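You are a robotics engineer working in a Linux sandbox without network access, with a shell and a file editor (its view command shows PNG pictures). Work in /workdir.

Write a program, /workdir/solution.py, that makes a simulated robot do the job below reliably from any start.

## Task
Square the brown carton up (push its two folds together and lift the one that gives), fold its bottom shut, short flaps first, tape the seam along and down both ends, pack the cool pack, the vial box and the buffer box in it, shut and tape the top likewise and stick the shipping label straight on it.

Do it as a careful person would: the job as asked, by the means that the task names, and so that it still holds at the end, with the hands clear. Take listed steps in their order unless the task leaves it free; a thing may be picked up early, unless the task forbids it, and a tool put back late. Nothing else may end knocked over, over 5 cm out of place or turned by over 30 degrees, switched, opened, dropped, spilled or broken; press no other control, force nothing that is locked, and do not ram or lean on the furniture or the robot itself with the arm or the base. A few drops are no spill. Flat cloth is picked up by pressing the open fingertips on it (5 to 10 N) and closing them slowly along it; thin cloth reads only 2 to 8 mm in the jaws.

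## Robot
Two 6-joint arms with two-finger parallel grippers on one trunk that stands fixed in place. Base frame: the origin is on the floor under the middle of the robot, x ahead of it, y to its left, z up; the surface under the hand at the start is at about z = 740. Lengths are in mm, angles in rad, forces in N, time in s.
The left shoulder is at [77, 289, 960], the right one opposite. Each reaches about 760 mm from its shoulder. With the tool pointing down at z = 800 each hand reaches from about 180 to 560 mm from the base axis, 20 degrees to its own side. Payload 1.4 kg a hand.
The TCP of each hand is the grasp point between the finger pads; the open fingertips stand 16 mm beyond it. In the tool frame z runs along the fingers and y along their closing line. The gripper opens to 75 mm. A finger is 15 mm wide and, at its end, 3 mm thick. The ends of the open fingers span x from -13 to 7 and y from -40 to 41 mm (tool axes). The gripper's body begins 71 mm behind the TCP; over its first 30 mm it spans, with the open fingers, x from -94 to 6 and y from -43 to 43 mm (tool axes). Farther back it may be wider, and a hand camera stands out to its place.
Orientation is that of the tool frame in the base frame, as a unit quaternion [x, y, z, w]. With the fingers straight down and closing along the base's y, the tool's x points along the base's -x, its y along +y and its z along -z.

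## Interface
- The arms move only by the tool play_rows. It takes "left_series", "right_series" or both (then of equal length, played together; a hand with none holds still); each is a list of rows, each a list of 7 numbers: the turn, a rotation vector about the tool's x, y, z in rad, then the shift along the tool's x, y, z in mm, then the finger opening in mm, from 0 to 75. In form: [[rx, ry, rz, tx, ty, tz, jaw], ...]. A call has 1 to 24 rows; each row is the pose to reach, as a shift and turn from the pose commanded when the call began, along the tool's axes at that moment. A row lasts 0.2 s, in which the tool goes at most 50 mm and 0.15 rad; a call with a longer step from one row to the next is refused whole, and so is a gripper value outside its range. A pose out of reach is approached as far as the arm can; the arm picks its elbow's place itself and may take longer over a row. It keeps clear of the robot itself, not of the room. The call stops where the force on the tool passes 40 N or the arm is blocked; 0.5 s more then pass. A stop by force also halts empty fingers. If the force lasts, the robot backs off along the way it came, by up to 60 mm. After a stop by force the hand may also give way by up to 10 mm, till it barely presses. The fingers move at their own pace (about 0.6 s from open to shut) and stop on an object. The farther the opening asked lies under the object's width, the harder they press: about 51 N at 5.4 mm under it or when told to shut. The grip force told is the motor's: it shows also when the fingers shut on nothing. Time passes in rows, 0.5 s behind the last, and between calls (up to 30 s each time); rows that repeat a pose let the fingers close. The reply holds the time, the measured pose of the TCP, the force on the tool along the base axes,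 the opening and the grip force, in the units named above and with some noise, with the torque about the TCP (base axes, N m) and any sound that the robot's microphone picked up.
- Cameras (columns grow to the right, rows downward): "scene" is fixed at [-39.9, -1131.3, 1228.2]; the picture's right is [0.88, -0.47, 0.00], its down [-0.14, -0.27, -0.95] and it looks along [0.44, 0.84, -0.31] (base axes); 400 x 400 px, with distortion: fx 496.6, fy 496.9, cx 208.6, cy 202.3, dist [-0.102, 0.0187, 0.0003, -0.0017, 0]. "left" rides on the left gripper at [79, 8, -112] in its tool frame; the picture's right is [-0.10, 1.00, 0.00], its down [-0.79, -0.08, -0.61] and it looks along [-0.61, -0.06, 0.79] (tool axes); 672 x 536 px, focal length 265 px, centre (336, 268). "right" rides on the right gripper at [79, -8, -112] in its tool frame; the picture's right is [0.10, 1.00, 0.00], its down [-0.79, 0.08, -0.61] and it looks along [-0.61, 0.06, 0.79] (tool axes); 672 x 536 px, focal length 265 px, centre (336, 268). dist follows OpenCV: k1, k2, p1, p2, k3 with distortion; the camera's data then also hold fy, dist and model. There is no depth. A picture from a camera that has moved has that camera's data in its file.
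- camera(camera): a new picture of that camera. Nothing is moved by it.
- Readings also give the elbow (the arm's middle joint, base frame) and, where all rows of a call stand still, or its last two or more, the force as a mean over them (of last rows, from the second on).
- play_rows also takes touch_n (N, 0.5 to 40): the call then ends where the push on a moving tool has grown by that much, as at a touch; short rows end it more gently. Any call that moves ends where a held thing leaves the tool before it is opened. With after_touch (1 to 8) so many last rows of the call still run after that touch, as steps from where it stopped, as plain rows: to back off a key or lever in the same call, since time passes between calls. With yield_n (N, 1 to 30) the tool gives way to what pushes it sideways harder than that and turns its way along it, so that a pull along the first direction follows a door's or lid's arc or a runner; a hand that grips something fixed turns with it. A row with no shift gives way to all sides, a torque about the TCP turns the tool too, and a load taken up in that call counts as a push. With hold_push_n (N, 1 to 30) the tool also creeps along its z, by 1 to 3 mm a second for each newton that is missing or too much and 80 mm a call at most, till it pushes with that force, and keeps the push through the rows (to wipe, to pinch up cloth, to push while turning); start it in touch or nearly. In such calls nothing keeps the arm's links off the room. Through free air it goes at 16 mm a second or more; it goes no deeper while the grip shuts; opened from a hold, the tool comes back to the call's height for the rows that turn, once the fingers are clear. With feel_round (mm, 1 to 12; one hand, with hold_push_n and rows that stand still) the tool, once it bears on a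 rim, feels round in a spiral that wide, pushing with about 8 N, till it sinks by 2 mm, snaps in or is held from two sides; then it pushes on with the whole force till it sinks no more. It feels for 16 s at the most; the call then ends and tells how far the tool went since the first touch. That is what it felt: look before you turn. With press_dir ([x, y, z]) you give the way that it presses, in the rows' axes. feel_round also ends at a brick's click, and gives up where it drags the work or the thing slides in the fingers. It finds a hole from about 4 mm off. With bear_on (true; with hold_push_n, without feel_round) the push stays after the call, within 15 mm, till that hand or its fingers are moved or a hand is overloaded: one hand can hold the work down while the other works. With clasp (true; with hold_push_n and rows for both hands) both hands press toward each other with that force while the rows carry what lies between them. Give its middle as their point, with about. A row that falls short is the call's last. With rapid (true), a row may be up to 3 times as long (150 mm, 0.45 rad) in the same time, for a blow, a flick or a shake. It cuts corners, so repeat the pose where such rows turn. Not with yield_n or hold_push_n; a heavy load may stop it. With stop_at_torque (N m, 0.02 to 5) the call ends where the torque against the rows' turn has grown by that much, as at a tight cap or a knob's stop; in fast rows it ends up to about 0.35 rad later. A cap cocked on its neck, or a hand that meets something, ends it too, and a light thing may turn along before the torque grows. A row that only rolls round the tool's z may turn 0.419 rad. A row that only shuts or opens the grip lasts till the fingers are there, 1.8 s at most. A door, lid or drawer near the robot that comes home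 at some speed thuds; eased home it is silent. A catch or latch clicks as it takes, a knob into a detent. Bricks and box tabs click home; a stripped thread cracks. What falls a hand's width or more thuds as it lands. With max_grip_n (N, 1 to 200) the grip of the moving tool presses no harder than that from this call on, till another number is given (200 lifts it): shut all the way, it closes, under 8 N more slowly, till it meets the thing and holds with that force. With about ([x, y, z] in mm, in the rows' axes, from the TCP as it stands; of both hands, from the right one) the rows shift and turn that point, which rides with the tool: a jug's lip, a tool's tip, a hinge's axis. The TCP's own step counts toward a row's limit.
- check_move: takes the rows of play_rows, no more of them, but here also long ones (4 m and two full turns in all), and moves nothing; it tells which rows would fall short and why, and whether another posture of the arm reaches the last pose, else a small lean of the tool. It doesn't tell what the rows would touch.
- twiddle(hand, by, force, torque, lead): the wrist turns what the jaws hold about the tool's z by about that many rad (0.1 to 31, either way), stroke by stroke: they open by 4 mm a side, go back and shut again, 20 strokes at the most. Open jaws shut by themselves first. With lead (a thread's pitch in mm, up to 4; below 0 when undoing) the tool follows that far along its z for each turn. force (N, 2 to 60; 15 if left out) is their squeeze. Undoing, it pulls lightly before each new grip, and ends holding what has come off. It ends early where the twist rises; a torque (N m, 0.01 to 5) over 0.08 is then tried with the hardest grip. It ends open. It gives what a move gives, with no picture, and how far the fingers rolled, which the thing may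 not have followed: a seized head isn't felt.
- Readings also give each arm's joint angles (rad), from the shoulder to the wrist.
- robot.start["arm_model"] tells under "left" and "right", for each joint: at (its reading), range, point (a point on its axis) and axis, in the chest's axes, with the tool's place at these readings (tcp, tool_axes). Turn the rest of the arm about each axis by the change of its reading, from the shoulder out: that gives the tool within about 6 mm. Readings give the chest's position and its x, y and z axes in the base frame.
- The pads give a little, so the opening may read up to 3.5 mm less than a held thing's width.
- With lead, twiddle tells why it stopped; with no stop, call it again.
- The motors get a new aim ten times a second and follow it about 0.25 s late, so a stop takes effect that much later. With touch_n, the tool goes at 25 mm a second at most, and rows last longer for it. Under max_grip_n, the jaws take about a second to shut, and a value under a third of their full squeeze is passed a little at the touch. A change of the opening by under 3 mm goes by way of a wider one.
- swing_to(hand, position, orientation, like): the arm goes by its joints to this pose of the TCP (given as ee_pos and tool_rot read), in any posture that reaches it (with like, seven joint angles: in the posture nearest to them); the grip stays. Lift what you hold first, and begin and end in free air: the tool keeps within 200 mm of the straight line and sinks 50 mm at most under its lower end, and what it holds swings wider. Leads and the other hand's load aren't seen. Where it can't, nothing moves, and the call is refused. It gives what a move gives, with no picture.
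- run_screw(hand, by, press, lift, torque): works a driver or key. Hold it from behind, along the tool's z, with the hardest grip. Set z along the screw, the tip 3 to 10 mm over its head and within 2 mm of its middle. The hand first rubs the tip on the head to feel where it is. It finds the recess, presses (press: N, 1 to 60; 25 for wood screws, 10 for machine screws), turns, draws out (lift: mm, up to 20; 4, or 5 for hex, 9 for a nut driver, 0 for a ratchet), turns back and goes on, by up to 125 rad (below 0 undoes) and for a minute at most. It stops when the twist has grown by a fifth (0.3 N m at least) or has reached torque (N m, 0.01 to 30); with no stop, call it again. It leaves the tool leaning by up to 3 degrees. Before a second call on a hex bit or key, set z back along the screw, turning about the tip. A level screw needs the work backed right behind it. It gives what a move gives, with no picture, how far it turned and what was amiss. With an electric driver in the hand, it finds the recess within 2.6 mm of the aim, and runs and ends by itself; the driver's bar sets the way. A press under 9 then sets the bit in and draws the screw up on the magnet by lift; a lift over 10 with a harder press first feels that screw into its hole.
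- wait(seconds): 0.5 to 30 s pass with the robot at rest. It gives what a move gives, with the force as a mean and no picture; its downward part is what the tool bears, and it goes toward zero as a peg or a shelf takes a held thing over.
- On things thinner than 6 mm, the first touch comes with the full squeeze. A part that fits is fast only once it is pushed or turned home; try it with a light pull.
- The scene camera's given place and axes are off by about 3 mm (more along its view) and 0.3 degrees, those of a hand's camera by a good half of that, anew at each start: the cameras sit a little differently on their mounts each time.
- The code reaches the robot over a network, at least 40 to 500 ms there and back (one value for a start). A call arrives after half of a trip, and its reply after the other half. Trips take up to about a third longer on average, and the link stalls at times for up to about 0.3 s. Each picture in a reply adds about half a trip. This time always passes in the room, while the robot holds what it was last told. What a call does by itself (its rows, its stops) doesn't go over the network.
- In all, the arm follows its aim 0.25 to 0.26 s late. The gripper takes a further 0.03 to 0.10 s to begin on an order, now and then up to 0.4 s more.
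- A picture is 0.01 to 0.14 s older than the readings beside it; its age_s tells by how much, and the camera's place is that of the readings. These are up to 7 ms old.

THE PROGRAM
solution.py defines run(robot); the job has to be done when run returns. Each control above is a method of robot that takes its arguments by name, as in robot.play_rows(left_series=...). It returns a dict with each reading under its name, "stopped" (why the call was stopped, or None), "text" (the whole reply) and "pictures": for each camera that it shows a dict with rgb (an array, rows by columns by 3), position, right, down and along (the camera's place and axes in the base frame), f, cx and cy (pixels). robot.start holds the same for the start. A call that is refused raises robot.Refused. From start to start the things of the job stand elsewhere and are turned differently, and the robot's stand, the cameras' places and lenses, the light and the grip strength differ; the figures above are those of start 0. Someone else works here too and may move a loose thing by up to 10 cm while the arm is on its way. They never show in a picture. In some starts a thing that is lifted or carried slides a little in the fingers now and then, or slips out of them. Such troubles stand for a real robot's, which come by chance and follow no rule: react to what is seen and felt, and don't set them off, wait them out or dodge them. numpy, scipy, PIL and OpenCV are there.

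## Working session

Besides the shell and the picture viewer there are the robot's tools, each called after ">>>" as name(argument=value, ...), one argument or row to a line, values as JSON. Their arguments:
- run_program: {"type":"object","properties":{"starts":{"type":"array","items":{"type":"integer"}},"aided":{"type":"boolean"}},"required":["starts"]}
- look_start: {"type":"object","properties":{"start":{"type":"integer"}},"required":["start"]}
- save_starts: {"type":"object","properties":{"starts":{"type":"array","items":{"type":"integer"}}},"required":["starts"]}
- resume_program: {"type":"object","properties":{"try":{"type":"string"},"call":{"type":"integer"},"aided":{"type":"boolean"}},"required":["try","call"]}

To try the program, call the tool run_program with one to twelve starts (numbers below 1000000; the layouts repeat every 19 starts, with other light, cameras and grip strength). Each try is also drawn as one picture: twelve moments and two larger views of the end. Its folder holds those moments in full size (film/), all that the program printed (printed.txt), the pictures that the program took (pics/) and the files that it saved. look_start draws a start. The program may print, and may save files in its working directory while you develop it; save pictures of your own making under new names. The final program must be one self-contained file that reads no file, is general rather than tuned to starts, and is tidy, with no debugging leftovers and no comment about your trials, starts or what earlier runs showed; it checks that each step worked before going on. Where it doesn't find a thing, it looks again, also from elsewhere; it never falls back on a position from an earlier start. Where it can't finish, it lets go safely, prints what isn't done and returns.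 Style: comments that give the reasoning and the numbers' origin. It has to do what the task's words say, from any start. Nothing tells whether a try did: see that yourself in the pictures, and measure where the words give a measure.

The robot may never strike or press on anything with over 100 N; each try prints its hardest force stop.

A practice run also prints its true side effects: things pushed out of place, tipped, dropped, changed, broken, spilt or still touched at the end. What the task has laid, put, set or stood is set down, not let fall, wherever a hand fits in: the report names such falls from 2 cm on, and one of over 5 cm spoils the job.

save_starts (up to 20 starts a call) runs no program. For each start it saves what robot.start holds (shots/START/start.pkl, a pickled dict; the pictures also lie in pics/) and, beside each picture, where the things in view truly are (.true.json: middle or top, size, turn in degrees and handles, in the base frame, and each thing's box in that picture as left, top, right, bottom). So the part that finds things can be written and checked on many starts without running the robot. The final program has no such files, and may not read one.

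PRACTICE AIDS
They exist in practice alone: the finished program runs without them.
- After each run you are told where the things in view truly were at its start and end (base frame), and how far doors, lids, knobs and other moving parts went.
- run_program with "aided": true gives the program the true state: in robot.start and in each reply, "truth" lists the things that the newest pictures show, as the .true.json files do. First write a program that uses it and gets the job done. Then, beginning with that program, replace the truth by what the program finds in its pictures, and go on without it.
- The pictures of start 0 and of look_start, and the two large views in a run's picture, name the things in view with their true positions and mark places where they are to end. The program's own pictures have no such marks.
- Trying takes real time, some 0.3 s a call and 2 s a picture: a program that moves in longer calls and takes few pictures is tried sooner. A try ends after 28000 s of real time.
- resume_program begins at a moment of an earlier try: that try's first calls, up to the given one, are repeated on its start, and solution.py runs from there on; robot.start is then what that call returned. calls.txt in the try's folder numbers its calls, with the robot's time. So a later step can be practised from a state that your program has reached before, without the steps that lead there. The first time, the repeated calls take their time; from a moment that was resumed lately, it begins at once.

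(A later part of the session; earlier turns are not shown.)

```bash
cd /workdir && cat src/g_looking.py src/h_handling.py src/m_plan.py src/z_job.py
```

```text
# ------------------------------------------------------------- looking again

def vantage(body, arm, target, eye):
    """A free pose, well within reach, from which the camera sees the target from about there."""
    options = []
    for back in (0, 40, 90, 150):
        place = eye + back * unit(arm_base(arm.hand) + (220, 0, 130) - eye)
        for roll in rad(np.arange(-105, 106, 15)):
            pose = aimed(arm, place, target, roll)
            q = arm.joints(pose)
            if joint_room(q) > 0.15 and q[1] > -0.6:
                options.append((min(joint_room(q), 0.5) - 0.1 * abs(roll) - back / 200, pose, q))
    for _, pose, q in sorted(options, key=lambda option: -option[0]):
        if clearance(body, arm, q, OPEN, alone=not body.arms[OTHER[arm.hand]].busy) > 20:
            return pose
    return None


def look(body, sights):
    """Pictures by the hands' cameras ({arm: (target, eye)}), as far as the arms get there."""
    poses = {arm: vantage(body, arm, vec(*target), vec(*eye)) for arm, (target, eye) in sights.items()}
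    poses = {arm: pose for arm, pose in poses.items() if pose}
    together = len(poses) == 2 and arms_gap({arm: arm.reach(pose) for arm, pose in poses.items()}) > 45
    views = []
    for group in [poses] if together else [{arm: pose} for arm, pose in poses.items()]:
        travel(body, group, OPEN)
        views += [snap_view(body, arm) for arm in group]
    return views


def look_round(body, point, distance, arms):
    """Pictures of a point from two sides, by these arms or the nearer of them."""
    views = []
    arms = [arm for arm in arms if point[1] * arm.side > -130] or arms[:1]
    for turn in (0.5, -0.4)[:3 - len(arms)]:
        ways = {arm: rz(-turn * arm.side) @ unit((arm_base(arm.hand) - point) * (1, 1, 0)) for arm in arms}
        views += look(body, {arm: (point, point + distance * unit(0.55 * way + Z)) for arm, way in ways.items()})
    return views


def find(name, views, faces=1):
    finders = {'carton': find_flat, Gun.name: find_gun, 'label': find_label}
    return finders[name](views) if name in finders else find_item(name, views, faces)


def search(body, name, near, arms, faces=1):
    """Looks for a thing round a point, and then over the whole table."""
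    places = [near] + [vec(430, y, TABLE) for y in sorted((-450, -150, 150, 380), key=lambda y: abs(y - near[1]))]
    for place in places:
        views = look_round(body, place, 330, arms)
        thing = find(name, views, faces) if views else None
        if thing:
            return thing
    raise Failed(f'the {name} is not to be seen')


def refind(body, name, views, arms):
    """Measures a thing anew in these views. If it has been moved, these arms search for it."""
    old = body.things[name]
    thing = fit(old.moved(old.frame), views)
    if thing.support < thing.enough:
        thing = search(body, name, old.frame.p, arms, 3 if name in ITEMS else 1)
    body.things[name] = thing
    return thing


def stays(body, name, *arms):
    """A last look from where the hands wait: someone may have moved the thing since it was
    measured. Its outline has to be there still, and must not fit clearly better farther off."""
    thing, views = body.things[name], [snap_view(body, arm) for arm in arms]
    near, far = (fit(thing.moved(thing.frame), views, reaches) for reaches in ((8, 6, 4, 3), (24, 16, 10, 6, 4, 3)))
    if far.support > near.support + 0.12 or near.frame.gap(thing.frame)[0] > 12:
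        near = far
    return near.support > 0.8 * thing.enough and near.frame.gap(thing.frame)[0] < 12


def confirm(body, name, *arms):
    if not stays(body, name, *arms):
        raise Moved(f'the {name} is not where it was')


SHUT = (np.pi / 2,) * 4


def view_box(body, arms, second=False):
    """Pictures of the whole carton from above its ends, or else from above its near corners."""
    box = body.things['carton']
    foot, height = box.frame.p, np.vstack(box.parts())[:, 2].max()
    x, y = (-190, 200) if second else (0, 270)
    return look(body, {arm: (foot + height / 4 * Z, foot + (x, y * arm.side, 280 + 0.42 * height)) for arm in arms})


def read_flaps(box, views):
    """Gives each upper flap the angle at which the carton's silhouette takes in the most
    cardboard and the least of anything else. One that shows nowhere keeps its angle."""
    gains = [np.where(view.hidden, 0, view.tone('card')[0] / np.float32(128) - 1)[::2, ::2] for view in views]

    def cover(view, solids):
        mask = np.zeros(gains[0].shape, np.uint8)
        for solid in solids:
            cv2.fillConvexPoly(mask, cv2.convexHull(np.int32(np.clip(view.project(solid), -9000, 9000) * 4)), 1, shift=3)
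        return mask > 0

    for k in (2, 3, 0, 1):
        solids, angles = box.solids(), np.r_[box.x[5 + k], rad(np.arange(0, 91, 15))]
        left_over = [gain * ~cover(view, solids[:k + 1] + solids[k + 2:]) for view, gain in zip(views, gains)]
        flaps = [box.with_flaps(np.full(4, angle)).solids()[k + 1] for angle in angles]
        scores = [sum(gain[cover(view, [flap])].sum() for view, gain in zip(views, left_over)) for flap in flaps]
        box.x[5 + k] = angles[np.argmax(scores - 40 * np.abs(angles - angles[0]))]


def fit_box(guess, views):
    """The outline is followed only where it is near, so the flaps are read from the areas."""
    box = fit(guess.moved(guess.frame), views)
    box.x[5:] = guess.x[5:]
    read_flaps(box, views)
    box.spread = np.r_[box.spread[:5], [0.04] * 4]
    return fit(box, views, (10, 6, 4, 3))


def search_box(body, guesses, views):
    """The carton in one of these stances: in the pictures at hand, or anywhere on the table."""
    arms = [arm for arm in body.both if not arm.busy]
    for y in (None, 200, -200):
        if y:
            views = views + look_round(body, vec(400, y, TABLE + 40), 400, arms)
        found = [box for box in (find_box(views, guess.stance, guess.x[5:]) for guess in guesses) if box]
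        if found:
            return max(found, key=lambda box: box.support)
    raise Failed('the carton does not stand as it should')


def measure(body, *guesses):
    """Looks at the squared carton with the free hands and takes the guess that fits best. Where
    none does, it searches and then looks again. Returns the carton and the pictures."""
    for _ in range(3):
        body.things['carton'], views = guesses[0], []
        for second in (False, True):
            views += view_box(body, [arm for arm in body.both if not arm.busy], second)
            box = max((fit_box(guess, views) for guess in guesses), key=lambda box: box.support)
            if box.support > 0.85 and len(views) > 1:
                break
        if box.support < Box.enough:
            guesses = [search_box(body, guesses, views)]
        elif box.frame.gap(guesses[0].frame)[0] > 70:
            guesses = [box]
        else:
            break
    else:
        raise Failed('the carton does not stand as it should')
    if abs(wrap(box.x[2])) > np.pi / 2 and not box.stance.startswith('lying'):
        box.x = box.x[[0, 1, 2, 3, 4, 6, 5, 8, 7]] + np.pi * np.eye(9)[2]     # the same, told from its other end
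    box.x[2] = wrap(box.x[2])
    body.things['carton'] = box
    return box, views


# ------------------------------------------------------ picking and putting

def free_arms(body, arm):
    """This arm, and the other one unless that holds or presses on something."""
    other = body.arms[OTHER[arm.hand]]
    return [arm] + [other] * (not other.busy)


def pick(body, name, arm, grip, jaw=OPEN, force=200):
    """Lifts a thing by a grip (the tool's pose in its frame), after a last look from above it.
    Returns False, with the hand clear, if the thing is no longer where the grip was planned."""
    planned = body.things[name]
    travel(body, {arm: arm.eased(planned.frame @ grip + 100 * Z)}, jaw)
    thing = refind(body, name, [snap_view(body, arm)], free_arms(body, arm))
    if max(thing.frame.gap(planned.frame) / vec(15, 0.2)) > 1 or thing.width != planned.width:
        return False
    pose = thing.frame @ grip
    body.move({arm: [arm.eased(pose + 50 * Z, 0.03)]}, jaws={arm: jaw})
    body.settle(arm)
    there = stays(body, name, arm)
    if there:
        body.move({arm: [pose]}, 12)
        there = arm.pose.p[2] < pose.p[2] + 14
    if there:
        body.settle(arm, tries=2)
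        body.fingers(arm, 0, 5, max_grip_n=force)
    if not there or abs(arm.width - thing.width) > 6:
        body.fingers(arm, jaw, max_grip_n=200)
        body.move({arm: [arm.eased(pose + 100 * Z)]})
        return False
    # The fingers have centred the thing between them.
    grasp = arm.pose.inv() @ thing.frame
    arm.hold(body.things.pop(name), grasp + Y * (grip.inv().p[1] - grasp.p[1]))
    body.move({arm: [pose + 3 * Z, arm.eased(pose + 24 * Z, 0.03)]}, 7)
    body.move({arm: [arm.eased(pose + 70 * Z)]}, 20)
    check_hold(arm)
    return True


def check_hold(arm):
    if arm.width < arm.thing.width - 8:
        raise Failed(f'the {arm.thing.name} has slipped out')


def put(body, arm, frame, jaw=OPEN):
    """Sets the held thing down at a frame on the table and draws the hand up."""
    pose = arm.carrying(frame)
    travel(body, {arm: arm.eased(pose + 70 * Z)})
    body.move({arm: [arm.eased(pose + 25 * Z, 0.03)]}, 20)
    body.settle(arm, within=2, tries=2)
    body.move({arm: [pose - Z]}, 6)
    check_hold(arm)
    body.things[arm.thing.name] = arm.thing.moved(frame)
    arm.hold()
    body.fingers(arm, 0, 2)     # the table takes the weight over before the fingers open
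    body.fingers(arm, jaw, 4, max_grip_n=200)
    body.move({arm: [arm.eased(pose + 50 * Z, 0.03), arm.eased(pose + 100 * Z)]})


def slide_rows(poses, way, press, pull):
    """Rows that bring fingertips down on something, draw it along and come up again."""
    first, last, down = poses[0], poses[-1], -press * Z
    return ([(first + up * Z, share * down) for up, share in ((6, 0), (1, 0.2), (0, 0.6), (0, 1), (0, 1))]
            + [(pose, down + pull * way) for pose in poses[1:] + [last] * 2]
            + [(last + up * Z, share * down) for up, share in ((0, 1), (0, 0.4), (12, 0), (30, 0))])


def slide(body, name, ways, press, pull, jaw):
    """Draws a thing along under the fingertips ({arm: poses}). They hold on card about twice as
    well as that does on the table."""
    travel(body, {arm: arm.eased(poses[0] + 60 * Z) for arm, poses in ways.items()}, jaw)
    confirm(body, name, *ways)
    body.move({arm: [poses[0] + 14 * Z] for arm, poses in ways.items()}, 15)
    body.settle(*ways)
    body.press({arm: (TIP, slide_rows(poses, unit(poses[-1].p - poses[0].p), press, pull)) for arm, poses in ways.items()})
    body.move({arm: [arm.eased(poses[-1] + 70 * Z)] for arm, poses in ways.items()})


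def back_off(body, arm):
    """Lets up any pressure and draws a hand back along its fingers and up, as far as it gets."""
    for way in (-25 * arm.meant.R[:, 2] + 10 * Z, 50 * Z, 50 * Z):
        try:
            body.move({arm: [arm.eased(arm.meant + way)]}, 15)
        except Failed:
            pass


def let_go(body):
    """After a failure: gets both hands clear and empty. A thing still held goes back where it
    was taken from, and one that has slipped out is looked for."""
    for arm in body.both:
        if clearance(body, arm, arm.goal) < 25 or arm.push.any():
            back_off(body, arm)
    for arm in body.both:
        thing = arm.thing
        if thing and arm.width > thing.width - 8:
            put(body, arm, thing.frame)
        elif thing:
            under = arm.pose @ arm.grasp
            arm.hold()
            body.things[thing.name] = thing.moved(Pose((*under.p[:2], TABLE), rz(under.yaw)))
            body.fingers(arm, OPEN, max_grip_n=200)
    rest(body, *body.both)


# ------------------------------------------------------------- making room

# Where the carton's middle is in each stance. Both arms reach all their poses best at these
# places, and still do with them shifted by up to 20 mm.
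PLACES = {stance: Pose((x, y, TABLE)) for stance, (x, y) in
          {'lying': (378, -10), 'stilts': (388, 0), 'lying shut': (398, 10), 'upright': (373, 20)}.items()}


def filled(frame, half_x, half_y, heights=(5,)):
    points = np.vstack([plane(frame + up * Z, (-half_x, -half_y), (half_x + 1, half_y + 1), 18).reshape(-1, 3) for up in heights]
                       + [Block(frame, (-half_x, -half_y, heights[0]), (half_x, half_y, heights[-1])).balls()[:, :3]])
    return np.c_[points, np.zeros(len(points))]


def low(parts):
    """Of sets of balls, those that things on the table may meet."""
    balls = np.vstack(parts)
    return balls[balls[:, 2] - balls[:, 3] < TABLE + 110]


def squaring_zone(body, F):
    """Balls that fill the room which the walls and the hands sweep in squaring up."""
    box = Box(F, 'lying')
    hands = [(stop_pose(F, 1, shift=shift), 0) for shift in ((0, 0, 0), (0, 25, 8), (0, 80, 50))]
    hands += [(poke_pose(F, (3, -285, 1)), 0), (raise_pose(F, 1, 15, 22), 50)]
    hands += [(clasp_pose(arm, box, box, 0, 25), OPEN) for arm in body.both]
    return low([placed(pose, hand_balls(jaw)) for pose, jaw in hands]
               + [filled(F @ Pose((0, -SHORT, 0)), 127, 187), filled(F @ Pose((0, -60, 0)), 127, 175, (40, 75)),
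                  filled(F @ Pose((0, LEFT_FOLD, 0), rx(rad(30))) @ Pose((0, SHORT, 0)), 127, SHORT)])


def work_zone(body):
    """Likewise for the carton, the hands and the gun in tipping, turning and taping."""
    boxes = [Box(frame, stance) for stance, frame in PLACES.items()]
    hands = [clasp_pose(arm, box, goal, share, gap) for arm in body.both for box, goal in zip(boxes, boxes[1:])
             for share, gap in ((0, 25), (0.25, 0), (0.5, 0), (0.75, 0), (1, 25))]
    return low([placed(pose, hand_balls(OPEN)) for pose in hands]
               + [placed(gun_frame(boxes[3].lid, y, z), Gun(Pose()).balls()) for y, z in ((-139, -52), (-165, -20))]
               + [filled(PLACES[stance] @ Pose(R=rz(yaw)), SHORT + BOARD, LONG + BOARD, (5, 70))
                  for stance in ('stilts', 'upright') for yaw in rad(np.arange(0, 180, 20))]
               + [filled(PLACES['lying shut'] - 40 * X, 95, LONG + BOARD, (5, 70))])


class Plan:
    """The places for the work, as near to the best ones as the feeder, the leaflet and the
    table's edge allow, and the room that it takes up."""

    def __init__(self, body, ground):
        self.ground, fixed = ground, [body.things['label'], body.things['leaflet']]

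        def freedom(zone, near_side):
            return min(gap_to(fixed, zone), ground.gap(near_side[None]), 14)

        zone = work_zone(body)
        shift = max((vec(x, y, 0) for x in range(-20, 21, 5) for y in range(-20, 21, 5)), key=lambda shift: freedom(
            zone + np.r_[shift, 0], PLACES['stilts'].p + shift - SHORT * X) - 0.2 * np.linalg.norm(shift))
        self.places = {stance: frame + shift for stance, frame in PLACES.items()}
        best = self.places['lying']
< truncated lines 323-327 >
...(stop_pose(F, 1), stop_pose(F, 1, 30, (0, 130, 140)))))
            return freedom(placed(F, local), F @ (-55, 0, 0)) + 100 * min(room, 0.15) - np.dot(F.gap(best), (0.04, 12))

        F = max((Pose(best.p + (x, y, 0), rz(rad(yaw))) for x in range(-75, 16, 15) for y in range(-30, 61, 10)
                 for yaw in range(-15, 11, 5)), key=merit)
        self.places['flat'] = F @ Pose((0, -SHORT, 0))
        self.zone = np.vstack([zone + np.r_[shift, 0], placed(F, local)])
        self.carton = Box(self.places['upright'], 'upright')
        self.home = self.station = None     # of the gun
        self.parked, self.packed = [], []   # the names of items, for each time that this was done


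def drag_way(body, plan):
    """Stops for the flat carton's middle on the way to its place that keep it off the things
    that stay; the least gap to these; and balls that fill the room that it sweeps."""
    start, goal = body.things['carton'].middle, plan.places['flat']
    fixed, rim = others(body, 'carton', *ITEMS), Block(Pose(), (-127, -187, 0), (127, 187, 12)).balls()
    allowed = [min(10, thing.gap(placed(start, rim)) - 1) for thing in fixed]

    def frames(way):
        return [a.toward(b, t) for a, b in zip([start] + way, way) for t in np.linspace(0, 1, int(max(a.gap(b) / vec(15, 0.08))) + 2)]

    def spare(way):
        swept = np.vstack([placed(frame, rim) for frame in frames(way)])
        return min(0, min(thing.gap(swept) - gap for thing, gap in zip(fixed, allowed)))

    ways = [[goal]] + [[Pose(start.toward(goal, share).p + (x, y, 0), start.toward(goal, turn).R), goal]
                       for x, y in sorted(itertools.product((0, -25, 25, -50), (0, 40, 80)), key=np.linalg.norm)
                       for share, turn in ((1, 0), (0.5, 0), (0, 0), (0.5, 1), (1, 0.5))]
    way = ways[0] if spare(ways[0]) == 0 else max(ways, key=spare)
    return way, spare(way), np.vstack([filled(frame, 127, 187) for frame in frames(way)[::2] + [goal]])


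def at_packing(body, plan, name):
    """What will stand about when it is this item's turn to be packed."""
    return others(body, 'carton', *list(BERTHS)[:list(BERTHS).index(name) + 1]) + [plan.carton]


def parking(body, plan, name, keep_out, margin, arm, grip):
    """A frame for an item outside some room, from which it can be packed later; or None."""
    item, things = body.things[name], others(body, name)
    ground, spots = plan.ground, plane(Pose((0, 0, TABLE)), (190, -560), (590, 560), 12).reshape(-1, 3)
    spots = spots[np.hypot(*(spots - arm_base(arm.hand))[:, :2].T) < 530]
    room = np.minimum(2 * ground.room, ground.room_among(keep_out, item.size[2] + 10))
    options = []
    for turn in map(rz, rad((0, 45, 90, 135))):
        balls = placed(Pose(R=turn), item.balls()) + np.c_[spots, np.zeros(len(spots))][:, None]
        # Between two items there has to be room for a finger as well.
        gaps = np.min([ground.gaps(balls, room)] + [thing.gaps(balls.reshape(-1, 4)).reshape(len(spots), -1) - 12 * isinstance(thing, Item)
                                                    for thing in things], axis=(0, 2))
        for spot, gap in zip(spots[gaps > margin], gaps[gaps > margin]):
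            for frame in (Pose(spot, turn), Pose(spot, turn @ rz(np.pi))):
                reach = arm.room(frame @ grip + 10 * Z)
                if reach > 0.15:
                    options.append((min(gap, 22) + 30 * min(reach, 0.4) - 0.01 * np.linalg.norm(spot - item.frame.p), frame))
    for _, frame in sorted(options, key=lambda option: -option[0]):
        if (hand_gap(things, frame @ grip, item_jaw(item)) > 6 and item.moved(frame).gap(keep_out) > margin
                and item_grips(body, item.moved(frame), at_packing(body, plan, name))):
            return frame
    return None


def park(body, plan, name, keep_out, margin):
    """Takes an item out of some room by a margin (mm). Returns whether it did anything."""
    item = body.things[name]
    for arm, grip in item_grips(body, item, others(body, name), (0, 15, -15, 30, -30))[:4]:
        frame = parking(body, plan, name, keep_out, margin, arm, grip)
        if frame:
            if pick(body, name, arm, grip, item_jaw(item), ITEM_FORCE):
                put(body, arm, frame, item_jaw(item))
                plan.parked.append(name)
            return True
    return False


def pack(body, plan, name, astray):
    """Brings an item into the carton. One that is astray may have fallen into it already."""
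    arm, place = body.left, plan.carton.frame.p
    for _ in range(7):
        if astray:
            if seen_inside(body, name, arm):
                body.things.pop(name, None)
                return
            body.things[name] = search(body, name, body.things[name].frame.p if name in body.things else place, body.both, 3)
        item, astray = body.things[name], False
        grips = item_grips(body, item, others(body, name))
        if grips:
            (arm, grip), place = grips[0], item.frame.p
            rest(body, body.arms[OTHER[arm.hand]])
            astray = pick(body, name, arm, grip, item_jaw(item), ITEM_FORCE)
            if astray:
                lay_in(body, arm)
        elif not haul(body, plan.ground, name) and not park(body, plan, name, filled(plan.carton.frame, SHORT, LONG), 6):
            break
    raise Failed(f'the {name} cannot be taken')


def gun_station(body, plan, gun):
    """A free place for the gun from which the right hand takes it for taping."""
    right = body.right
    things, rim = others(body, Gun.name), gun.balls()
    keep_out = np.vstack([plan.zone] + [placed(pose, hand_balls(26)) for pose in peel_poses(body.things['label'])[:4]])

    def merit(frame):
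        balls, poses = placed(frame, rim), [frame @ grip for grip in (CARRY, GRIP)]
        room = min(right.room(pose + up * Z) for pose in poses for up in (0, 70))
        if room < 0.1:
            return -1000
        gap = min(gap_to(things, balls), gun.moved(frame).gap(keep_out), plan.ground.gap(balls) + 10,
                  *(hand_gap(things, pose, GUN_JAW) for pose in poses))
        return min(gap, 25) + 60 * min(room, 0.3) - 0.02 * np.linalg.norm(frame @ Gun.HUB - (420, -410, TABLE)) - 5 * abs(frame.yaw - rad(70))

    frame = max((Pose(vec(x, y, TABLE) - rz(yaw) @ Gun.HUB * (1, 1, 0), rz(yaw)) for x in range(300, 481, 20)
                 for y in range(-560, -359, 25) for yaw in rad((55, 70, 85, 100))), key=merit)
    if merit(frame) < 0:
        raise Failed('there is no room for the tape gun')
    return frame


def station_gun(body, plan):
    """Carries the gun to its station unless it lies there. Its home is where it is first taken from."""
    if plan.station is None or max(body.things[Gun.name].frame.gap(plan.station) / vec(25, 0.2)) > 1:
        take_gun(body, CARRY)
        gun = body.right.thing
        plan.home = plan.home or gun.frame
        plan.station = gun_station(body, plan, gun)
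        put(body, body.right, plan.station, GUN_JAW)


def review(body):
    """Looks the table over and measures the loose things anew."""
    views = [view for y in (260, -40, -380) for view in look_round(body, vec(420, y, TABLE), 330, body.both)]
    for name in ('carton', Gun.name, 'label', *ITEMS):
        refind(body, name, nearest(views, body.things[name].frame.p, 4), body.both)


def packable(body, plan, name):
    item, things = body.things[name], at_packing(body, plan, name)
    return bool(item_grips(body, item, things)) or haul_way(body, plan.ground, item, things) is not None


def clear_one(body, plan, keep_out, for_packing):
    """Moves one item that lies in some room or, with for_packing, could not be packed from where
    it lies. Returns whether it did. An item with nowhere to go stays, and may get nudged."""
    names = [name for name in ITEMS if plan.parked.count(name) < 3 and (
        body.things[name].gap(keep_out) < 4 - 7 * (name in plan.parked) or for_packing and not packable(body, plan, name))]
    both = np.vstack([keep_out, plan.zone])
    return (any(park(body, plan, name, both, 6) for name in names)
            or any(haul(body, plan.ground, name) for name in names if not item_grips(body, body.things[name], others(body, name)))
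            or any(park(body, plan, name, room, 1) for room in (both, keep_out) for name in names))


def make_room(body, plan):
    """Slides the flat carton to its place and puts everything else out of the work's way."""
    reviewed = False
    for _ in range(30):
        flat = body.things['carton']
        if max(flat.middle.gap(plan.places['flat']) / vec(13, rad(6))) > 1:
            way, spare, swept = drag_way(body, plan)
            if spare < -6 and plan.station is None:
                station_gun(body, plan)
            elif not clear_one(body, plan, swept, False):
                drag(body, way[0])
                refind(body, 'carton', look_round(body, body.things['carton'].middle.p, 330, body.both), body.both)
        elif plan.station is None:
            station_gun(body, plan)
        elif not clear_one(body, plan, plan.zone, True):
            if reviewed:
                return
            review(body)
            reviewed = True
    raise Failed('the table cannot be cleared')


# ------------------------------------------------------------------- the job

def survey(body, plan, again):
    """Looks the table over with both hands, learns the arms' errors from that, and finds the things."""
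    body.things = dict(UNSEEN)
    rest(body, body.left)
    views = []
    for arm in (body.right, body.left):
        for pose in survey_poses(body, arm):
            travel(body, {arm: pose}, OPEN)
            views.append(snap_view(body, arm))
        rest(body, arm)
    pairs = match_spots(views)
    if calibrate(body, views, pairs) < 0.2:
        raise Failed('the pictures do not agree')
    for arm in body.both:
        balance(arm, views)
    found = {name: find(name, views) for name in ('carton', Gun.name, 'label', *ITEMS)}
    calibrate(body, views, pairs, [thing for name, thing in found.items() if thing and name not in ITEMS], (3, 2, 1.5, 1, 1, 1))
    for name, thing in found.items():
        if thing is None:
            found[name] = search(body, name, vec(430, 0, TABLE), body.both)
        elif name in ITEMS:
            fit(thing, nearest(views, thing.frame.p, 5), (5, 4, 3))
    ground = Ground(views, found.values())
    body.things = dict(found, leaflet=find_leaflet(views, pairs) or UNSEEN['leaflet'])
    return Plan(body, ground)


def square_up(body, plan, again):
    if isinstance(body.things['carton'], Flat):
        if again:
            review(body)
        make_room(body, plan)
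        F = body.things['carton'].frame
        stop = push_folds_together(body, F)
        body.things['carton'] = Box(F, 'lying')
        raise_walls(body, F, 1, stop, 15)
    # A small skew goes when the carton is clasped and its flaps are shut; a greater one is bent out.
    for _ in range(3):
        box = body.things['carton']
        box, _ = measure(body, *[box.skewed(rad(skew)) for skew in (0, -25, 25, -55, -85)])
        if abs(box.x[4]) < rad(10):
            return
        if box.x[4] < -rad(78):
            body.things['carton'] = Flat(box.skewed(0).frame)
            raise Failed('the carton has fallen flat again')
        bend_again(body, box)
    raise Failed('the carton does not stay square')


def tip_till(body, plan, stance):
    for _ in range(6):
        box = body.things['carton']
        if box.stance == stance:
            return
        goal = Box(plan.places[NEXT_STANCE[box.stance]], NEXT_STANCE[box.stance])
        if min(clasp_swing(arm, box, goal)[0] for arm in body.both) < 0.08:
            goal = box.moved(plan.places[box.stance])       # first to where the wrists can make the turn
        clasp(body, goal)
        measure(body, goal, box)
    raise Failed('the carton cannot be tipped')


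def seal_bottom(body, plan, again):
    if again:
        measure(body, body.things['carton'])
    tip_till(body, plan, 'stilts')
    station_gun(body, plan)
    seal(body, plan.places['stilts'].p, packed=False)


def turn_over(body, plan, again):
    measure(body, body.things['carton'])
    tip_till(body, plan, 'upright')


def pack_items(body, plan, again):
    for name in list(BERTHS)[len(plan.packed):]:
        measure(body, body.things['carton'])
        pack(body, plan, name, again)
        plan.packed.append(name)
        again = False


def seal_top(body, plan, again):
    station_gun(body, plan)
    seal(body, plan.places['upright'].p, packed=True)


def label_carton(body, plan, again):
    frame = stuck_label(body)
    if frame is None:
        if not body.right.pinching:
            align(body, plan.places['upright'].p)
            peel(body)
        stick(body)
        frame = stuck_label(body)
    if frame:
        smooth(body, frame)
        frame = stuck_label(body)
    if frame is None or abs(wrap(frame.yaw - body.things['carton'].frame.yaw, np.pi / 2)) > rad(8):
        raise Failed('the label does not lie straight on the lid')


def return_gun(body, plan, again):
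    if body.right.pinching:
        unpeel(body)
    for _ in range(3):
        gun = refind(body, Gun.name, look_round(body, body.things[Gun.name].frame.p, 300, [body.right]), [body.right])
        if max(gun.frame.gap(plan.home or gun.frame) / vec(20, rad(10))) < 1:
            return
        carry_gun(body, plan.home)
    raise Failed('the tape gun is not back in its place')


STEPS = [('squaring the carton up', square_up), ('shutting and taping its bottom', seal_bottom),
         ('turning it over', turn_over), ('packing the three items', pack_items),
         ('shutting and taping its top', seal_top), ('sticking the label on', label_carton)]


def attempt(body, step, plan):
    """Tries a step till it has failed three times, getting the hands clear in between. A thing
    that someone has moved counts less. Returns whether it worked, and its result."""
    troubles = 0
    while troubles < 3:
        try:
            return True, step(body, plan, troubles > 0)
        except (Failed, body.robot.Refused) as why:
            print('Trouble:', why)
            troubles += 0.4 if isinstance(why, Moved) else 1
        get_clear(body)
    return False, None


def get_clear(body):
    for _ in range(3):
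        try:
            return let_go(body)
        except (Failed, body.robot.Refused) as why:
            print('Trouble in getting clear:', why)


def run(robot):
    body = Body(robot)
    left_over = [name for name, _ in STEPS]
    surveyed, plan = attempt(body, survey, None)
    if surveyed:
        for name, step in STEPS:
            if not attempt(body, step, plan)[0]:
                break
            left_over.remove(name)
        if not attempt(body, return_gun, plan)[0]:
            left_over.append('putting the tape gun back')
    get_clear(body)
    print('Not done: ' + '; '.join(left_over) if left_over else 'The carton is packed, taped and labelled.')
```

```bash
cd /workdir && cat src/a_motion.py
```

```text
import copy
import functools
import itertools
import re

import cv2
import numpy as np
from scipy import linalg, ndimage, sparse
from scipy.spatial.distance import cdist
from scipy.spatial.transform import Rotation

# ------------------------------------------------------------------ geometry

TABLE = 740.0
X, Y, Z = np.eye(3)
SIDE = {'left': 1.0, 'right': -1.0}
OTHER = {'left': 'right', 'right': 'left'}


class Failed(Exception):
    """A step did not work and cannot be mended where it stands."""


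class Moved(Failed):
    """A thing is no longer where it was measured."""


def vec(*values):
    return np.array(values, float)


def unit(v):
    v = np.asarray(v, float)
    return v / (np.sqrt((v * v).sum(axis=-1, keepdims=True)) + 1e-12)


def cross(a, b):
    """Like np.cross, but quicker on few vectors."""
    a, b = np.asarray(a, float).T, np.asarray(b, float).T
    return np.array([a[1] * b[2] - a[2] * b[1], a[2] * b[0] - a[0] * b[2], a[0] * b[1] - a[1] * b[0]]).T


def rx(a):
    c, s = np.cos(a), np.sin(a)
    return np.array([[1, 0, 0], [0, c, -s], [0, s, c]])


def ry(a):
    c, s = np.cos(a), np.sin(a)
    return np.array([[c, 0, s], [0, 1, 0], [-s, 0, c]])


def rz(a):
    c, s = np.cos(a), np.sin(a)
    return np.array([[c, -s, 0], [s, c, 0], [0, 0, 1]])


def rot(v):
    return cv2.Rodrigues(np.asarray(v, float))[0]


def rotvec(R):
    return Rotation.from_matrix(R).as_rotvec()


def wrap(a, period=2 * np.pi):
    return (a + period / 2) % period - period / 2


rad, deg = np.radians, np.degrees


class Pose:
    """A rigid frame: origin p, axes in the columns of R."""

    def __init__(self, p=(0, 0, 0), R=np.eye(3)):
        self.p, self.R = np.array(p, float), np.array(R, float)

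    def __matmul__(self, other):
        if isinstance(other, Pose):
            return Pose(self.p + self.R @ other.p, self.R @ other.R)
        return self.p + np.asarray(other, float) @ self.R.T

    def __add__(self, shift):
        return Pose(self.p + shift, self.R)

    def __sub__(self, shift):
        return Pose(self.p - shift, self.R)

    def inv(self):
        return Pose(-self.R.T @ self.p, self.R.T)

    def turned(self, turn, about):
        Q = rot(turn)
        return Pose(about + Q @ (self.p - about), Q @ self.R)

    def toward(self, other, t):
        return Pose(self.p + t * (other.p - self.p), rot(t * rotvec(other.R @ self.R.T)) @ self.R)

    def gap(self, other):
        return np.linalg.norm(self.p - other.p), np.linalg.norm(rotvec(other.R @ self.R.T))

    @property
    def yaw(self):
        return np.arctan2(self.R[1, 0], self.R[0, 0])


def axes(z, x):
    """Tool axes with the fingers along z and the camera's side as near to x as can be."""
    z = unit(z)
    y = unit(cross(z, x))
    return np.column_stack([cross(y, z), y, z])


DOWN = axes(-Z, -X)
TIP = vec(-3, 0, 16)    # the middle of the fingers' ends in the tool frame


def pointing(frame, place, turn, point=TIP):
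    """The tool pose with the axes `turn` that has its `point` at a place; both are given in a frame."""
    return frame @ Pose(np.asarray(place, float) - turn @ point, turn)


def leaning(left=0.0, back=0.0):
    """Fingers down and the camera toward the robot, with the wrist leaned by so many degrees."""
    return ry(-rad(back)) @ rx(-rad(left)) @ DOWN


def outward(side, lean):
    """Fingers down and the camera to one side, with the wrist leaned that way."""
    return rx(-side * rad(lean)) @ axes(-Z, side * Y)

# ---------------------------------------------------------------- kinematics
# Link lengths and joint ranges are those of robot.start["arm_model"] with all joints turned
# back to zero. Its third joint is fixed and left out here.

Q_LOW = vec(-2.583, -1.535, 0.035, -1.535, 0.035, -2.059)
Q_HIGH = vec(3.019, 2.059, 3.054, 1.535, 3.106, 2.059)
WRIST_TO_TCP = vec(44, 0, 166.3)


def arm_base(hand):
    return vec(60, 300 * SIDE[hand], 960)


def chain(hand, q):
    """Shoulder, elbow, wrist pitch joint and wrist centre, and the pose of the TCP."""
    s = SIDE[hand]
    R = rz(-s * q[0])
    points = [arm_base(hand) + 20 * R[:, 0]]
    for angle, link in zip(q[1:4], ((0, 0, 264), (-60, 0, 245), (0, 0, 74))):
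        R = R @ ry(angle)
        points.append(points[-1] + R @ link)
    R = R @ rx(-s * q[4]) @ ry(q[5]) @ rx(s * np.pi / 2)
    return points, Pose(points[-1] + R @ WRIST_TO_TCP, R)


def forward(hand, q):
    return chain(hand, q)[1]


def inverse(hand, pose):
    """Joint angles in the elbow-up posture, or None where the pose is too far away."""
    s = SIDE[hand]
    w = pose.p - pose.R @ WRIST_TO_TCP - arm_base(hand)
    yaw = np.arctan2(w[1], w[0])
    M = rz(-yaw) @ pose.R @ rx(-s * np.pi / 2)
    pitch = np.arctan2(-s * M[0, 1], -s * M[2, 1])
    x, z = np.hypot(w[0], w[1]) - 20 - 74 * np.sin(pitch), w[2] - 74 * np.cos(pitch)
    upper, fore = 264.0, np.hypot(60, 245)
    c = (x * x + z * z - upper ** 2 - fore ** 2) / (2 * upper * fore)
    if abs(c) > 1:
        return None
    bend = np.arccos(c)
    shoulder = np.arctan2(x, z) - np.arctan2(fore * np.sin(bend), upper + fore * c)
    elbow = bend + np.arctan2(60, 245)
    return vec(-s * yaw, shoulder, elbow, wrap(pitch - shoulder - elbow),
               np.arccos(np.clip(M[1, 1], -1, 1)), np.arctan2(-s * M[1, 0], s * M[1, 2]))


def joint_room(q):
    """How far (rad) the posture is from a joint's limit or from the stretched elbow."""
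    if q is None:
        return -1.0
    return min((q - Q_LOW).min(), (Q_HIGH - q).min(), (q[2] - 0.24) / 2)


def joint_lines(hand, q):
    """The joints' axes, a point on each, and the pose of the TCP."""
    s = SIDE[hand]
    points, tcp = chain(hand, q)
    plane = rz(-s * q[0])
    return (np.array([-s * Z] + [plane[:, 1]] * 3 + [-s * (plane @ ry(q[1:4].sum()))[:, 0], -s * tcp.R[:, 2]]),
            np.array([arm_base(hand)] + points + [points[3]]), tcp)


def load_torque(hand, q, point, force):
    """Joint torques (N m) that a force (N) at a point of the tool frame makes."""
    directions, origins, tcp = joint_lines(hand, q)
    return cross(directions, tcp @ point - origins) @ force / 1000


def gravity_torque(hand, q):
    """Rough joint torques from the arm's own weight; the calibration fits their scale."""
    directions, origins, tcp = joint_lines(hand, q)
    kilograms = vec(0, 1.2, 1.0, 0.45, 0.4, 0.7)    # of the link beyond each joint
    centres = np.vstack([origins[0], (origins[1:3] + origins[2:4]) / 2, origins[4], origins[4] + 30 * tcp.R[:, 2], tcp @ (-40, 0, -85)])
    levers = np.triu(np.tile(kilograms, (6, 1)))
    return -9.81 * cross(directions, levers @ centres - levers.sum(axis=1)[:, None] * origins)[:, 2] / 1000


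# Where a hand camera sits in its tool frame (the task's figures, to one more digit).
def camera_mount(hand):
    s = SIDE[hand]
    u, _, v = np.linalg.svd([[-0.0975 * s, -0.787, -0.6093], [0.9952, -0.077 * s, -0.0597 * s],
                             [0, -0.6122, 0.7907]])
    return Pose((79.2, 7.6 * s, -112.5), u @ v)


MOUNT = {hand: camera_mount(hand) for hand in SIDE}


class ArmErrors:
    """How the true arm differs from its readings, in mm and mrad: the turn and shift of the
    camera on its mount and of the arm's foot, and for each joint an offset, a sag for each
    N m of weight, and a play toward the last motion and toward the weight."""

    def __init__(self, hand):
        self.hand, self.x = hand, np.zeros(36)

    def foot(self):
        return (Pose() + self.x[9:12]).turned(self.x[6:9] / 1000, arm_base(self.hand) + self.x[9:12])

    def slack(self, weight, lean):
        offset, sag, play, droop = self.x[12:].reshape(4, 6)
        return (offset + sag * weight + play * lean + droop * np.tanh(weight / 0.1)) / 1000

    def tool(self, q, lean, weight):
        return self.foot() @ forward(self.hand, q + self.slack(weight, lean))

    def mount(self):
        nominal = MOUNT[self.hand]
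        return Pose(nominal.p + self.x[3:6], rot(self.x[:3] / 1000) @ nominal.R)


# -------------------------------------------------------------------- motion

# Each joint comes to rest about this far (rad) short of its aim, from friction.
FRICTION = vec(4.0, 12.0, 12.0, 8.0, 7.5, 6.5) / 1000
# The joints' stiffness (N m / rad), from the force readings against the lag behind the aim.
# The force readings themselves are too rough, so forces are made by aiming beyond the contact.
STIFFNESS = vec(80, 75, 80, 17, 13, 12)
OPEN = 75.0


class Arm:
    def __init__(self, hand, reply):
        self.hand, self.side, self.errors = hand, SIDE[hand], ArmErrors(hand)
        self.read(reply)
        self.aim = self.q.copy()        # joints of the commanded pose
        self.goal = self.q.copy()       # joints that the arm is meant to have
        self.lean = np.zeros(6)         # -1..1: the side on which each joint's friction is taken up
        self.friction = FRICTION.copy()
        self.adrift = True              # whether the commanded pose is unknown
        self.trim = np.zeros(6)         # extra aim that took up the last of the way to this place
        self.push = np.zeros(6)         # extra aim with which the tool presses
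        self.jaw = float(np.clip(self.width, 0, OPEN))
        self.white = np.ones(3)         # the bare table's colour in this hand's camera
        self.pinching = False           # whether the label hangs from the fingers
        self.hold()

    def hold(self, thing=None, frame=None):
        """Notes what the hand holds, with its frame in the tool frame; or that it is empty."""
        self.thing, self.grasp = thing, frame
        self.held = placed(frame, thing.balls()) if thing else np.zeros((0, 4))

    def read(self, reply):
        self.q = np.delete(np.array(reply[f'{self.hand}_joint angles'], float), 2)
        self.width = float(reply[f'{self.hand}_width'])

    def burden(self, q):
        """The joint torques from what the hand holds."""
        if not self.thing:
            return np.zeros(6)
        return load_torque(self.hand, q, self.grasp @ self.thing.balance, -self.thing.weight * Z)

    def weight(self, q):
        return gravity_torque(self.hand, q) + self.burden(q)

    def tool(self, q, lean=0.0):
        return self.errors.tool(q, lean, self.weight(q))

    def joints(self, pose):
        """The readings at which the tool truly has this pose."""
        q = inverse(self.hand, self.errors.foot().inv() @ pose)
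        return None if q is None else q - self.errors.slack(self.weight(q), 0.0)

    def reach(self, pose):
        q = self.joints(pose)
        if joint_room(q) < 0:
            raise Failed(f'the {self.hand} arm does not reach {np.round(pose.p)}')
        return q

    @property
    def pose(self):
        return self.tool(self.q, self.lean)

    @property
    def meant(self):
        return self.tool(self.goal)

    @property
    def busy(self):
        return bool(self.thing) or self.pinching or self.push.any()

    def room(self, pose):
        """How far (rad) a pose is within reach; 150 mm to the robot's body count as 1 rad."""
        q = self.joints(pose)
        return -1.0 if q is None else min(joint_room(q), trunk_gap(self.hand, q) / 150)

    def eased(self, pose, room=0.08):
        """The pose, with the wrist leaned toward the shoulder, or away from it, as far as reaching it needs."""
        axis = unit(cross(pose.p - arm_base(self.hand), Z))
        for lean in rad(sorted(range(-40, 61, 4), key=lambda lean: abs(lean - 1))):
            leaned = pose.turned(axis * lean, pose.p)
            if self.room(leaned) > room:
                return leaned
        return pose

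    def carrying(self, frame):
        """The tool pose that puts the held thing at this frame."""
        return frame @ self.grasp.inv()

    def effort(self, q, force, at):
        """The extra aim with which the tool's point `at` exerts a force (N) without giving way."""
        return load_torque(self.hand, q, at, np.asarray(force, float)) / STIFFNESS

    def line(self, poses, step=30.0, turn=0.11):
        """Joint rows that take the tool straight from pose to pose."""
        rows, last = [], self.meant
        for pose in poses:
            far, angle = last.gap(pose)
            n = max(1, int(np.ceil(max(far / step, angle / turn) - 1e-6)))
            rows += [self.reach(last.toward(pose, t)) for t in np.arange(1, n + 1) / n]
            last = pose
        return rows


class Body:
    """Both arms, moved in true coordinates."""

    def __init__(self, robot):
        self.robot = robot
        self.arms = {hand: Arm(hand, robot.start) for hand in SIDE}
        self.both = self.left, self.right = tuple(self.arms.values())
        self.things = {}                # what stands on the table, by name
        self.heard = []                 # the sounds since the list was last cleared

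    def take(self, reply):
        for arm in self.both:
            arm.read(reply)
        if reply.get('heard'):
            self.heard.append(str(reply['heard']))
        return reply

    def anchor(self, *arms):
        """The commanded poses are not among the readings, so command the present ones anew."""
        for arm in arms:
            pose, arm.adrift = forward(arm.hand, arm.q), False
            try:
                self.take(self.robot.swing_to(
                    hand=arm.hand, position=pose.p.tolist(), like=np.insert(arm.q, 2, 0).tolist(),
                    orientation=Rotation.from_matrix(pose.R).as_quat().tolist()))
            except self.robot.Refused:
                arm.adrift = True       # too near the robot's own parts: try again before the next move
            arm.aim = inverse(arm.hand, pose)
            arm.goal, arm.lean, arm.trim, arm.push = arm.aim.copy(), np.zeros(6), np.zeros(6), np.zeros(6)

    def play(self, paths, jaws=None, pushes=None, **options):
        """Plays joint rows ({arm: rows}) together. jaws gives an arm's opening and pushes its
        effort, as one value or one for each row. Raises Failed if the robot stops."""
        self.anchor(*[arm for arm in paths if arm.adrift])
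        count = max(len(rows) for rows in paths.values())

        def per_row(values, dims):
            values = np.array(values, float)
            values = values[None] if values.ndim < dims else values
            at = np.linspace(0, len(values) - 1, count) if len(values) > 1 else np.zeros(count)
            low = np.floor(at).astype(int)
            part = (at - low).reshape((-1,) + (1,) * (dims - 1))
            return values[low] * (1 - part) + values[np.minimum(low + 1, len(values) - 1)] * part

        plans = {}
        for arm, rows in paths.items():
            lean, last, plan = arm.lean, arm.goal, [np.r_[arm.aim, arm.goal, arm.lean, arm.push, arm.jaw]]
            for goal, push, jaw in zip(per_row(rows, 2), per_row((pushes or {}).get(arm, arm.push), 2),
                                       per_row((jaws or {}).get(arm, arm.jaw), 1)):
                lean = np.clip(lean + (goal - last) / 0.002, -1, 1)
                aim = goal + arm.friction * lean + arm.trim + push - arm.burden(goal) / STIFFNESS
                plan.append(np.r_[np.clip(aim, Q_LOW + 0.002, Q_HIGH - 0.002), goal, lean, push, jaw])
                last = goal
            plans[arm] = np.array(plan)

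        # Split any row that would pass the limits of 50 mm and 0.15 rad.
        steps = {arm: [] for arm in plans}
        for i in range(count):
            gaps = [forward(arm.hand, plan[i, :6]).gap(forward(arm.hand, plan[i + 1, :6]))
                    for arm, plan in plans.items()]
            n = int(np.max(np.array(gaps) / (46, 0.138))) + 1
            for arm, plan in plans.items():
                part = np.linspace(plan[i], plan[i + 1], n + 1)[1:]
                part[:, 24] = plan[i + 1, 24]
                steps[arm] += list(part)

        total = len(next(iter(steps.values())))
        for part in np.array_split(np.arange(total), -(-total // 24)):
            series = {}
            for arm in plans:
                start = forward(arm.hand, arm.aim).inv()
                rows = [(start @ forward(arm.hand, steps[arm][i][:6]), steps[arm][i][24]) for i in part]
                series[arm.hand + '_series'] = [[*map(float, rotvec(pose.R)), *map(float, pose.p), float(jaw)]
                                                for pose, jaw in rows]
            reply = self.take(self.robot.play_rows(**series, **options))
            for arm in plans:
                last = steps[arm][part[-1]]
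                arm.aim, arm.goal, arm.lean, arm.push = last[:24].reshape(4, 6).copy()
                arm.jaw = last[24]
            # A row that falls short by a hair or by a slight turn alone does no harm.
            why = reply['stopped'] or any(float(mm) > 2 or float(turn) > 0.1 for mm, turn in re.findall(
                r'short by ([\d.]+) mm and ([\d.]+) rad', reply['text'])) and 'out of reach'
            if why:
                self.anchor(*self.both)
                raise Failed(f'the move was stopped: {why}')

    def move(self, ways, step=30.0, jaws=None):
        """Takes hands straight through poses ({arm: poses}), pressing on nothing."""
        self.play({arm: arm.line(poses, step) for arm, poses in ways.items()}, jaws, {arm: np.zeros(6) for arm in ways})

    def fingers(self, arm, jaw, rows=3, **options):
        self.play({arm: [arm.goal] * rows}, {arm: jaw}, **options)

    def wait(self, seconds):
        self.take(self.robot.wait(seconds=seconds))

    def settle(self, *arms, within=1.2, tries=3):
        """In free air: take up what friction and load have left of the way to the goal."""
        for _ in range(tries):
            off = [arm for arm in arms if max(arm.pose.gap(arm.meant) / vec(within, within / 120)) > 1]
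            if not off:
                return
            turned = {}
            for arm in off:
                miss = (arm.goal - arm.q) * (np.abs(arm.goal - arm.q) > 0.0015)
                turned[arm] = miss * arm.lean < -0.001
                arm.lean = np.where(miss, np.sign(miss), arm.lean)
                # No more than friction and weight can explain, in case the hand is not free after all.
                arm.trim = np.clip(arm.trim + miss, -0.04, 0.04)
            self.play({arm: [arm.goal] * 2 for arm in off})
            for arm in off:     # a joint that has turned back is now off by twice the error in its friction
                friction = np.clip(arm.friction + 0.4 * turned[arm] * (arm.goal - arm.q) * arm.lean, FRICTION / 4, 2 * FRICTION)
                arm.trim, arm.friction = arm.trim + (arm.friction - friction) * arm.lean, friction
        if any(arm.pose.gap(arm.meant)[0] > 12 for arm in arms):
            self.anchor(*arms)
            raise Failed('a hand does not get to its place')

    def press(self, plans, jaws=None):
        """Takes hands through poses while they exert forces. plans gives for each arm a point of
        its tool and a list of (pose, force), one for each row."""
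        paths = {arm: [arm.reach(pose) for pose, _ in rows] for arm, (_, rows) in plans.items()}
        self.play(paths, jaws, {arm: [arm.effort(q, force, point) for q, (_, force) in zip(paths[arm], rows)]
                                for arm, (point, rows) in plans.items()})

    def follow(self, plans, extra):
        """Like press, but every three rows it adds half of the level force that the lag shows
        to be missing, up to 4 N. `extra` keeps that force for each arm."""
        for first in range(0, len(next(iter(plans.values()))[1]), 3):
            self.press({arm: (point, [(pose, force + extra[arm]) for pose, force in rows[first:first + 3]])
                        for arm, (point, rows) in plans.items()})
            for arm, (point, _) in plans.items():
                torques = np.array([load_torque(arm.hand, arm.q, point, way) for way in (X, Y)])
                lag = (arm.meant @ point - arm.pose @ point)[:2]
                force = extra[arm] + 0.5 * np.r_[np.linalg.solve(1000 * (torques / STIFFNESS) @ torques.T, lag), 0]
                extra[arm] = force * min(1, 4 / (np.linalg.norm(force) + 1e-9))
```

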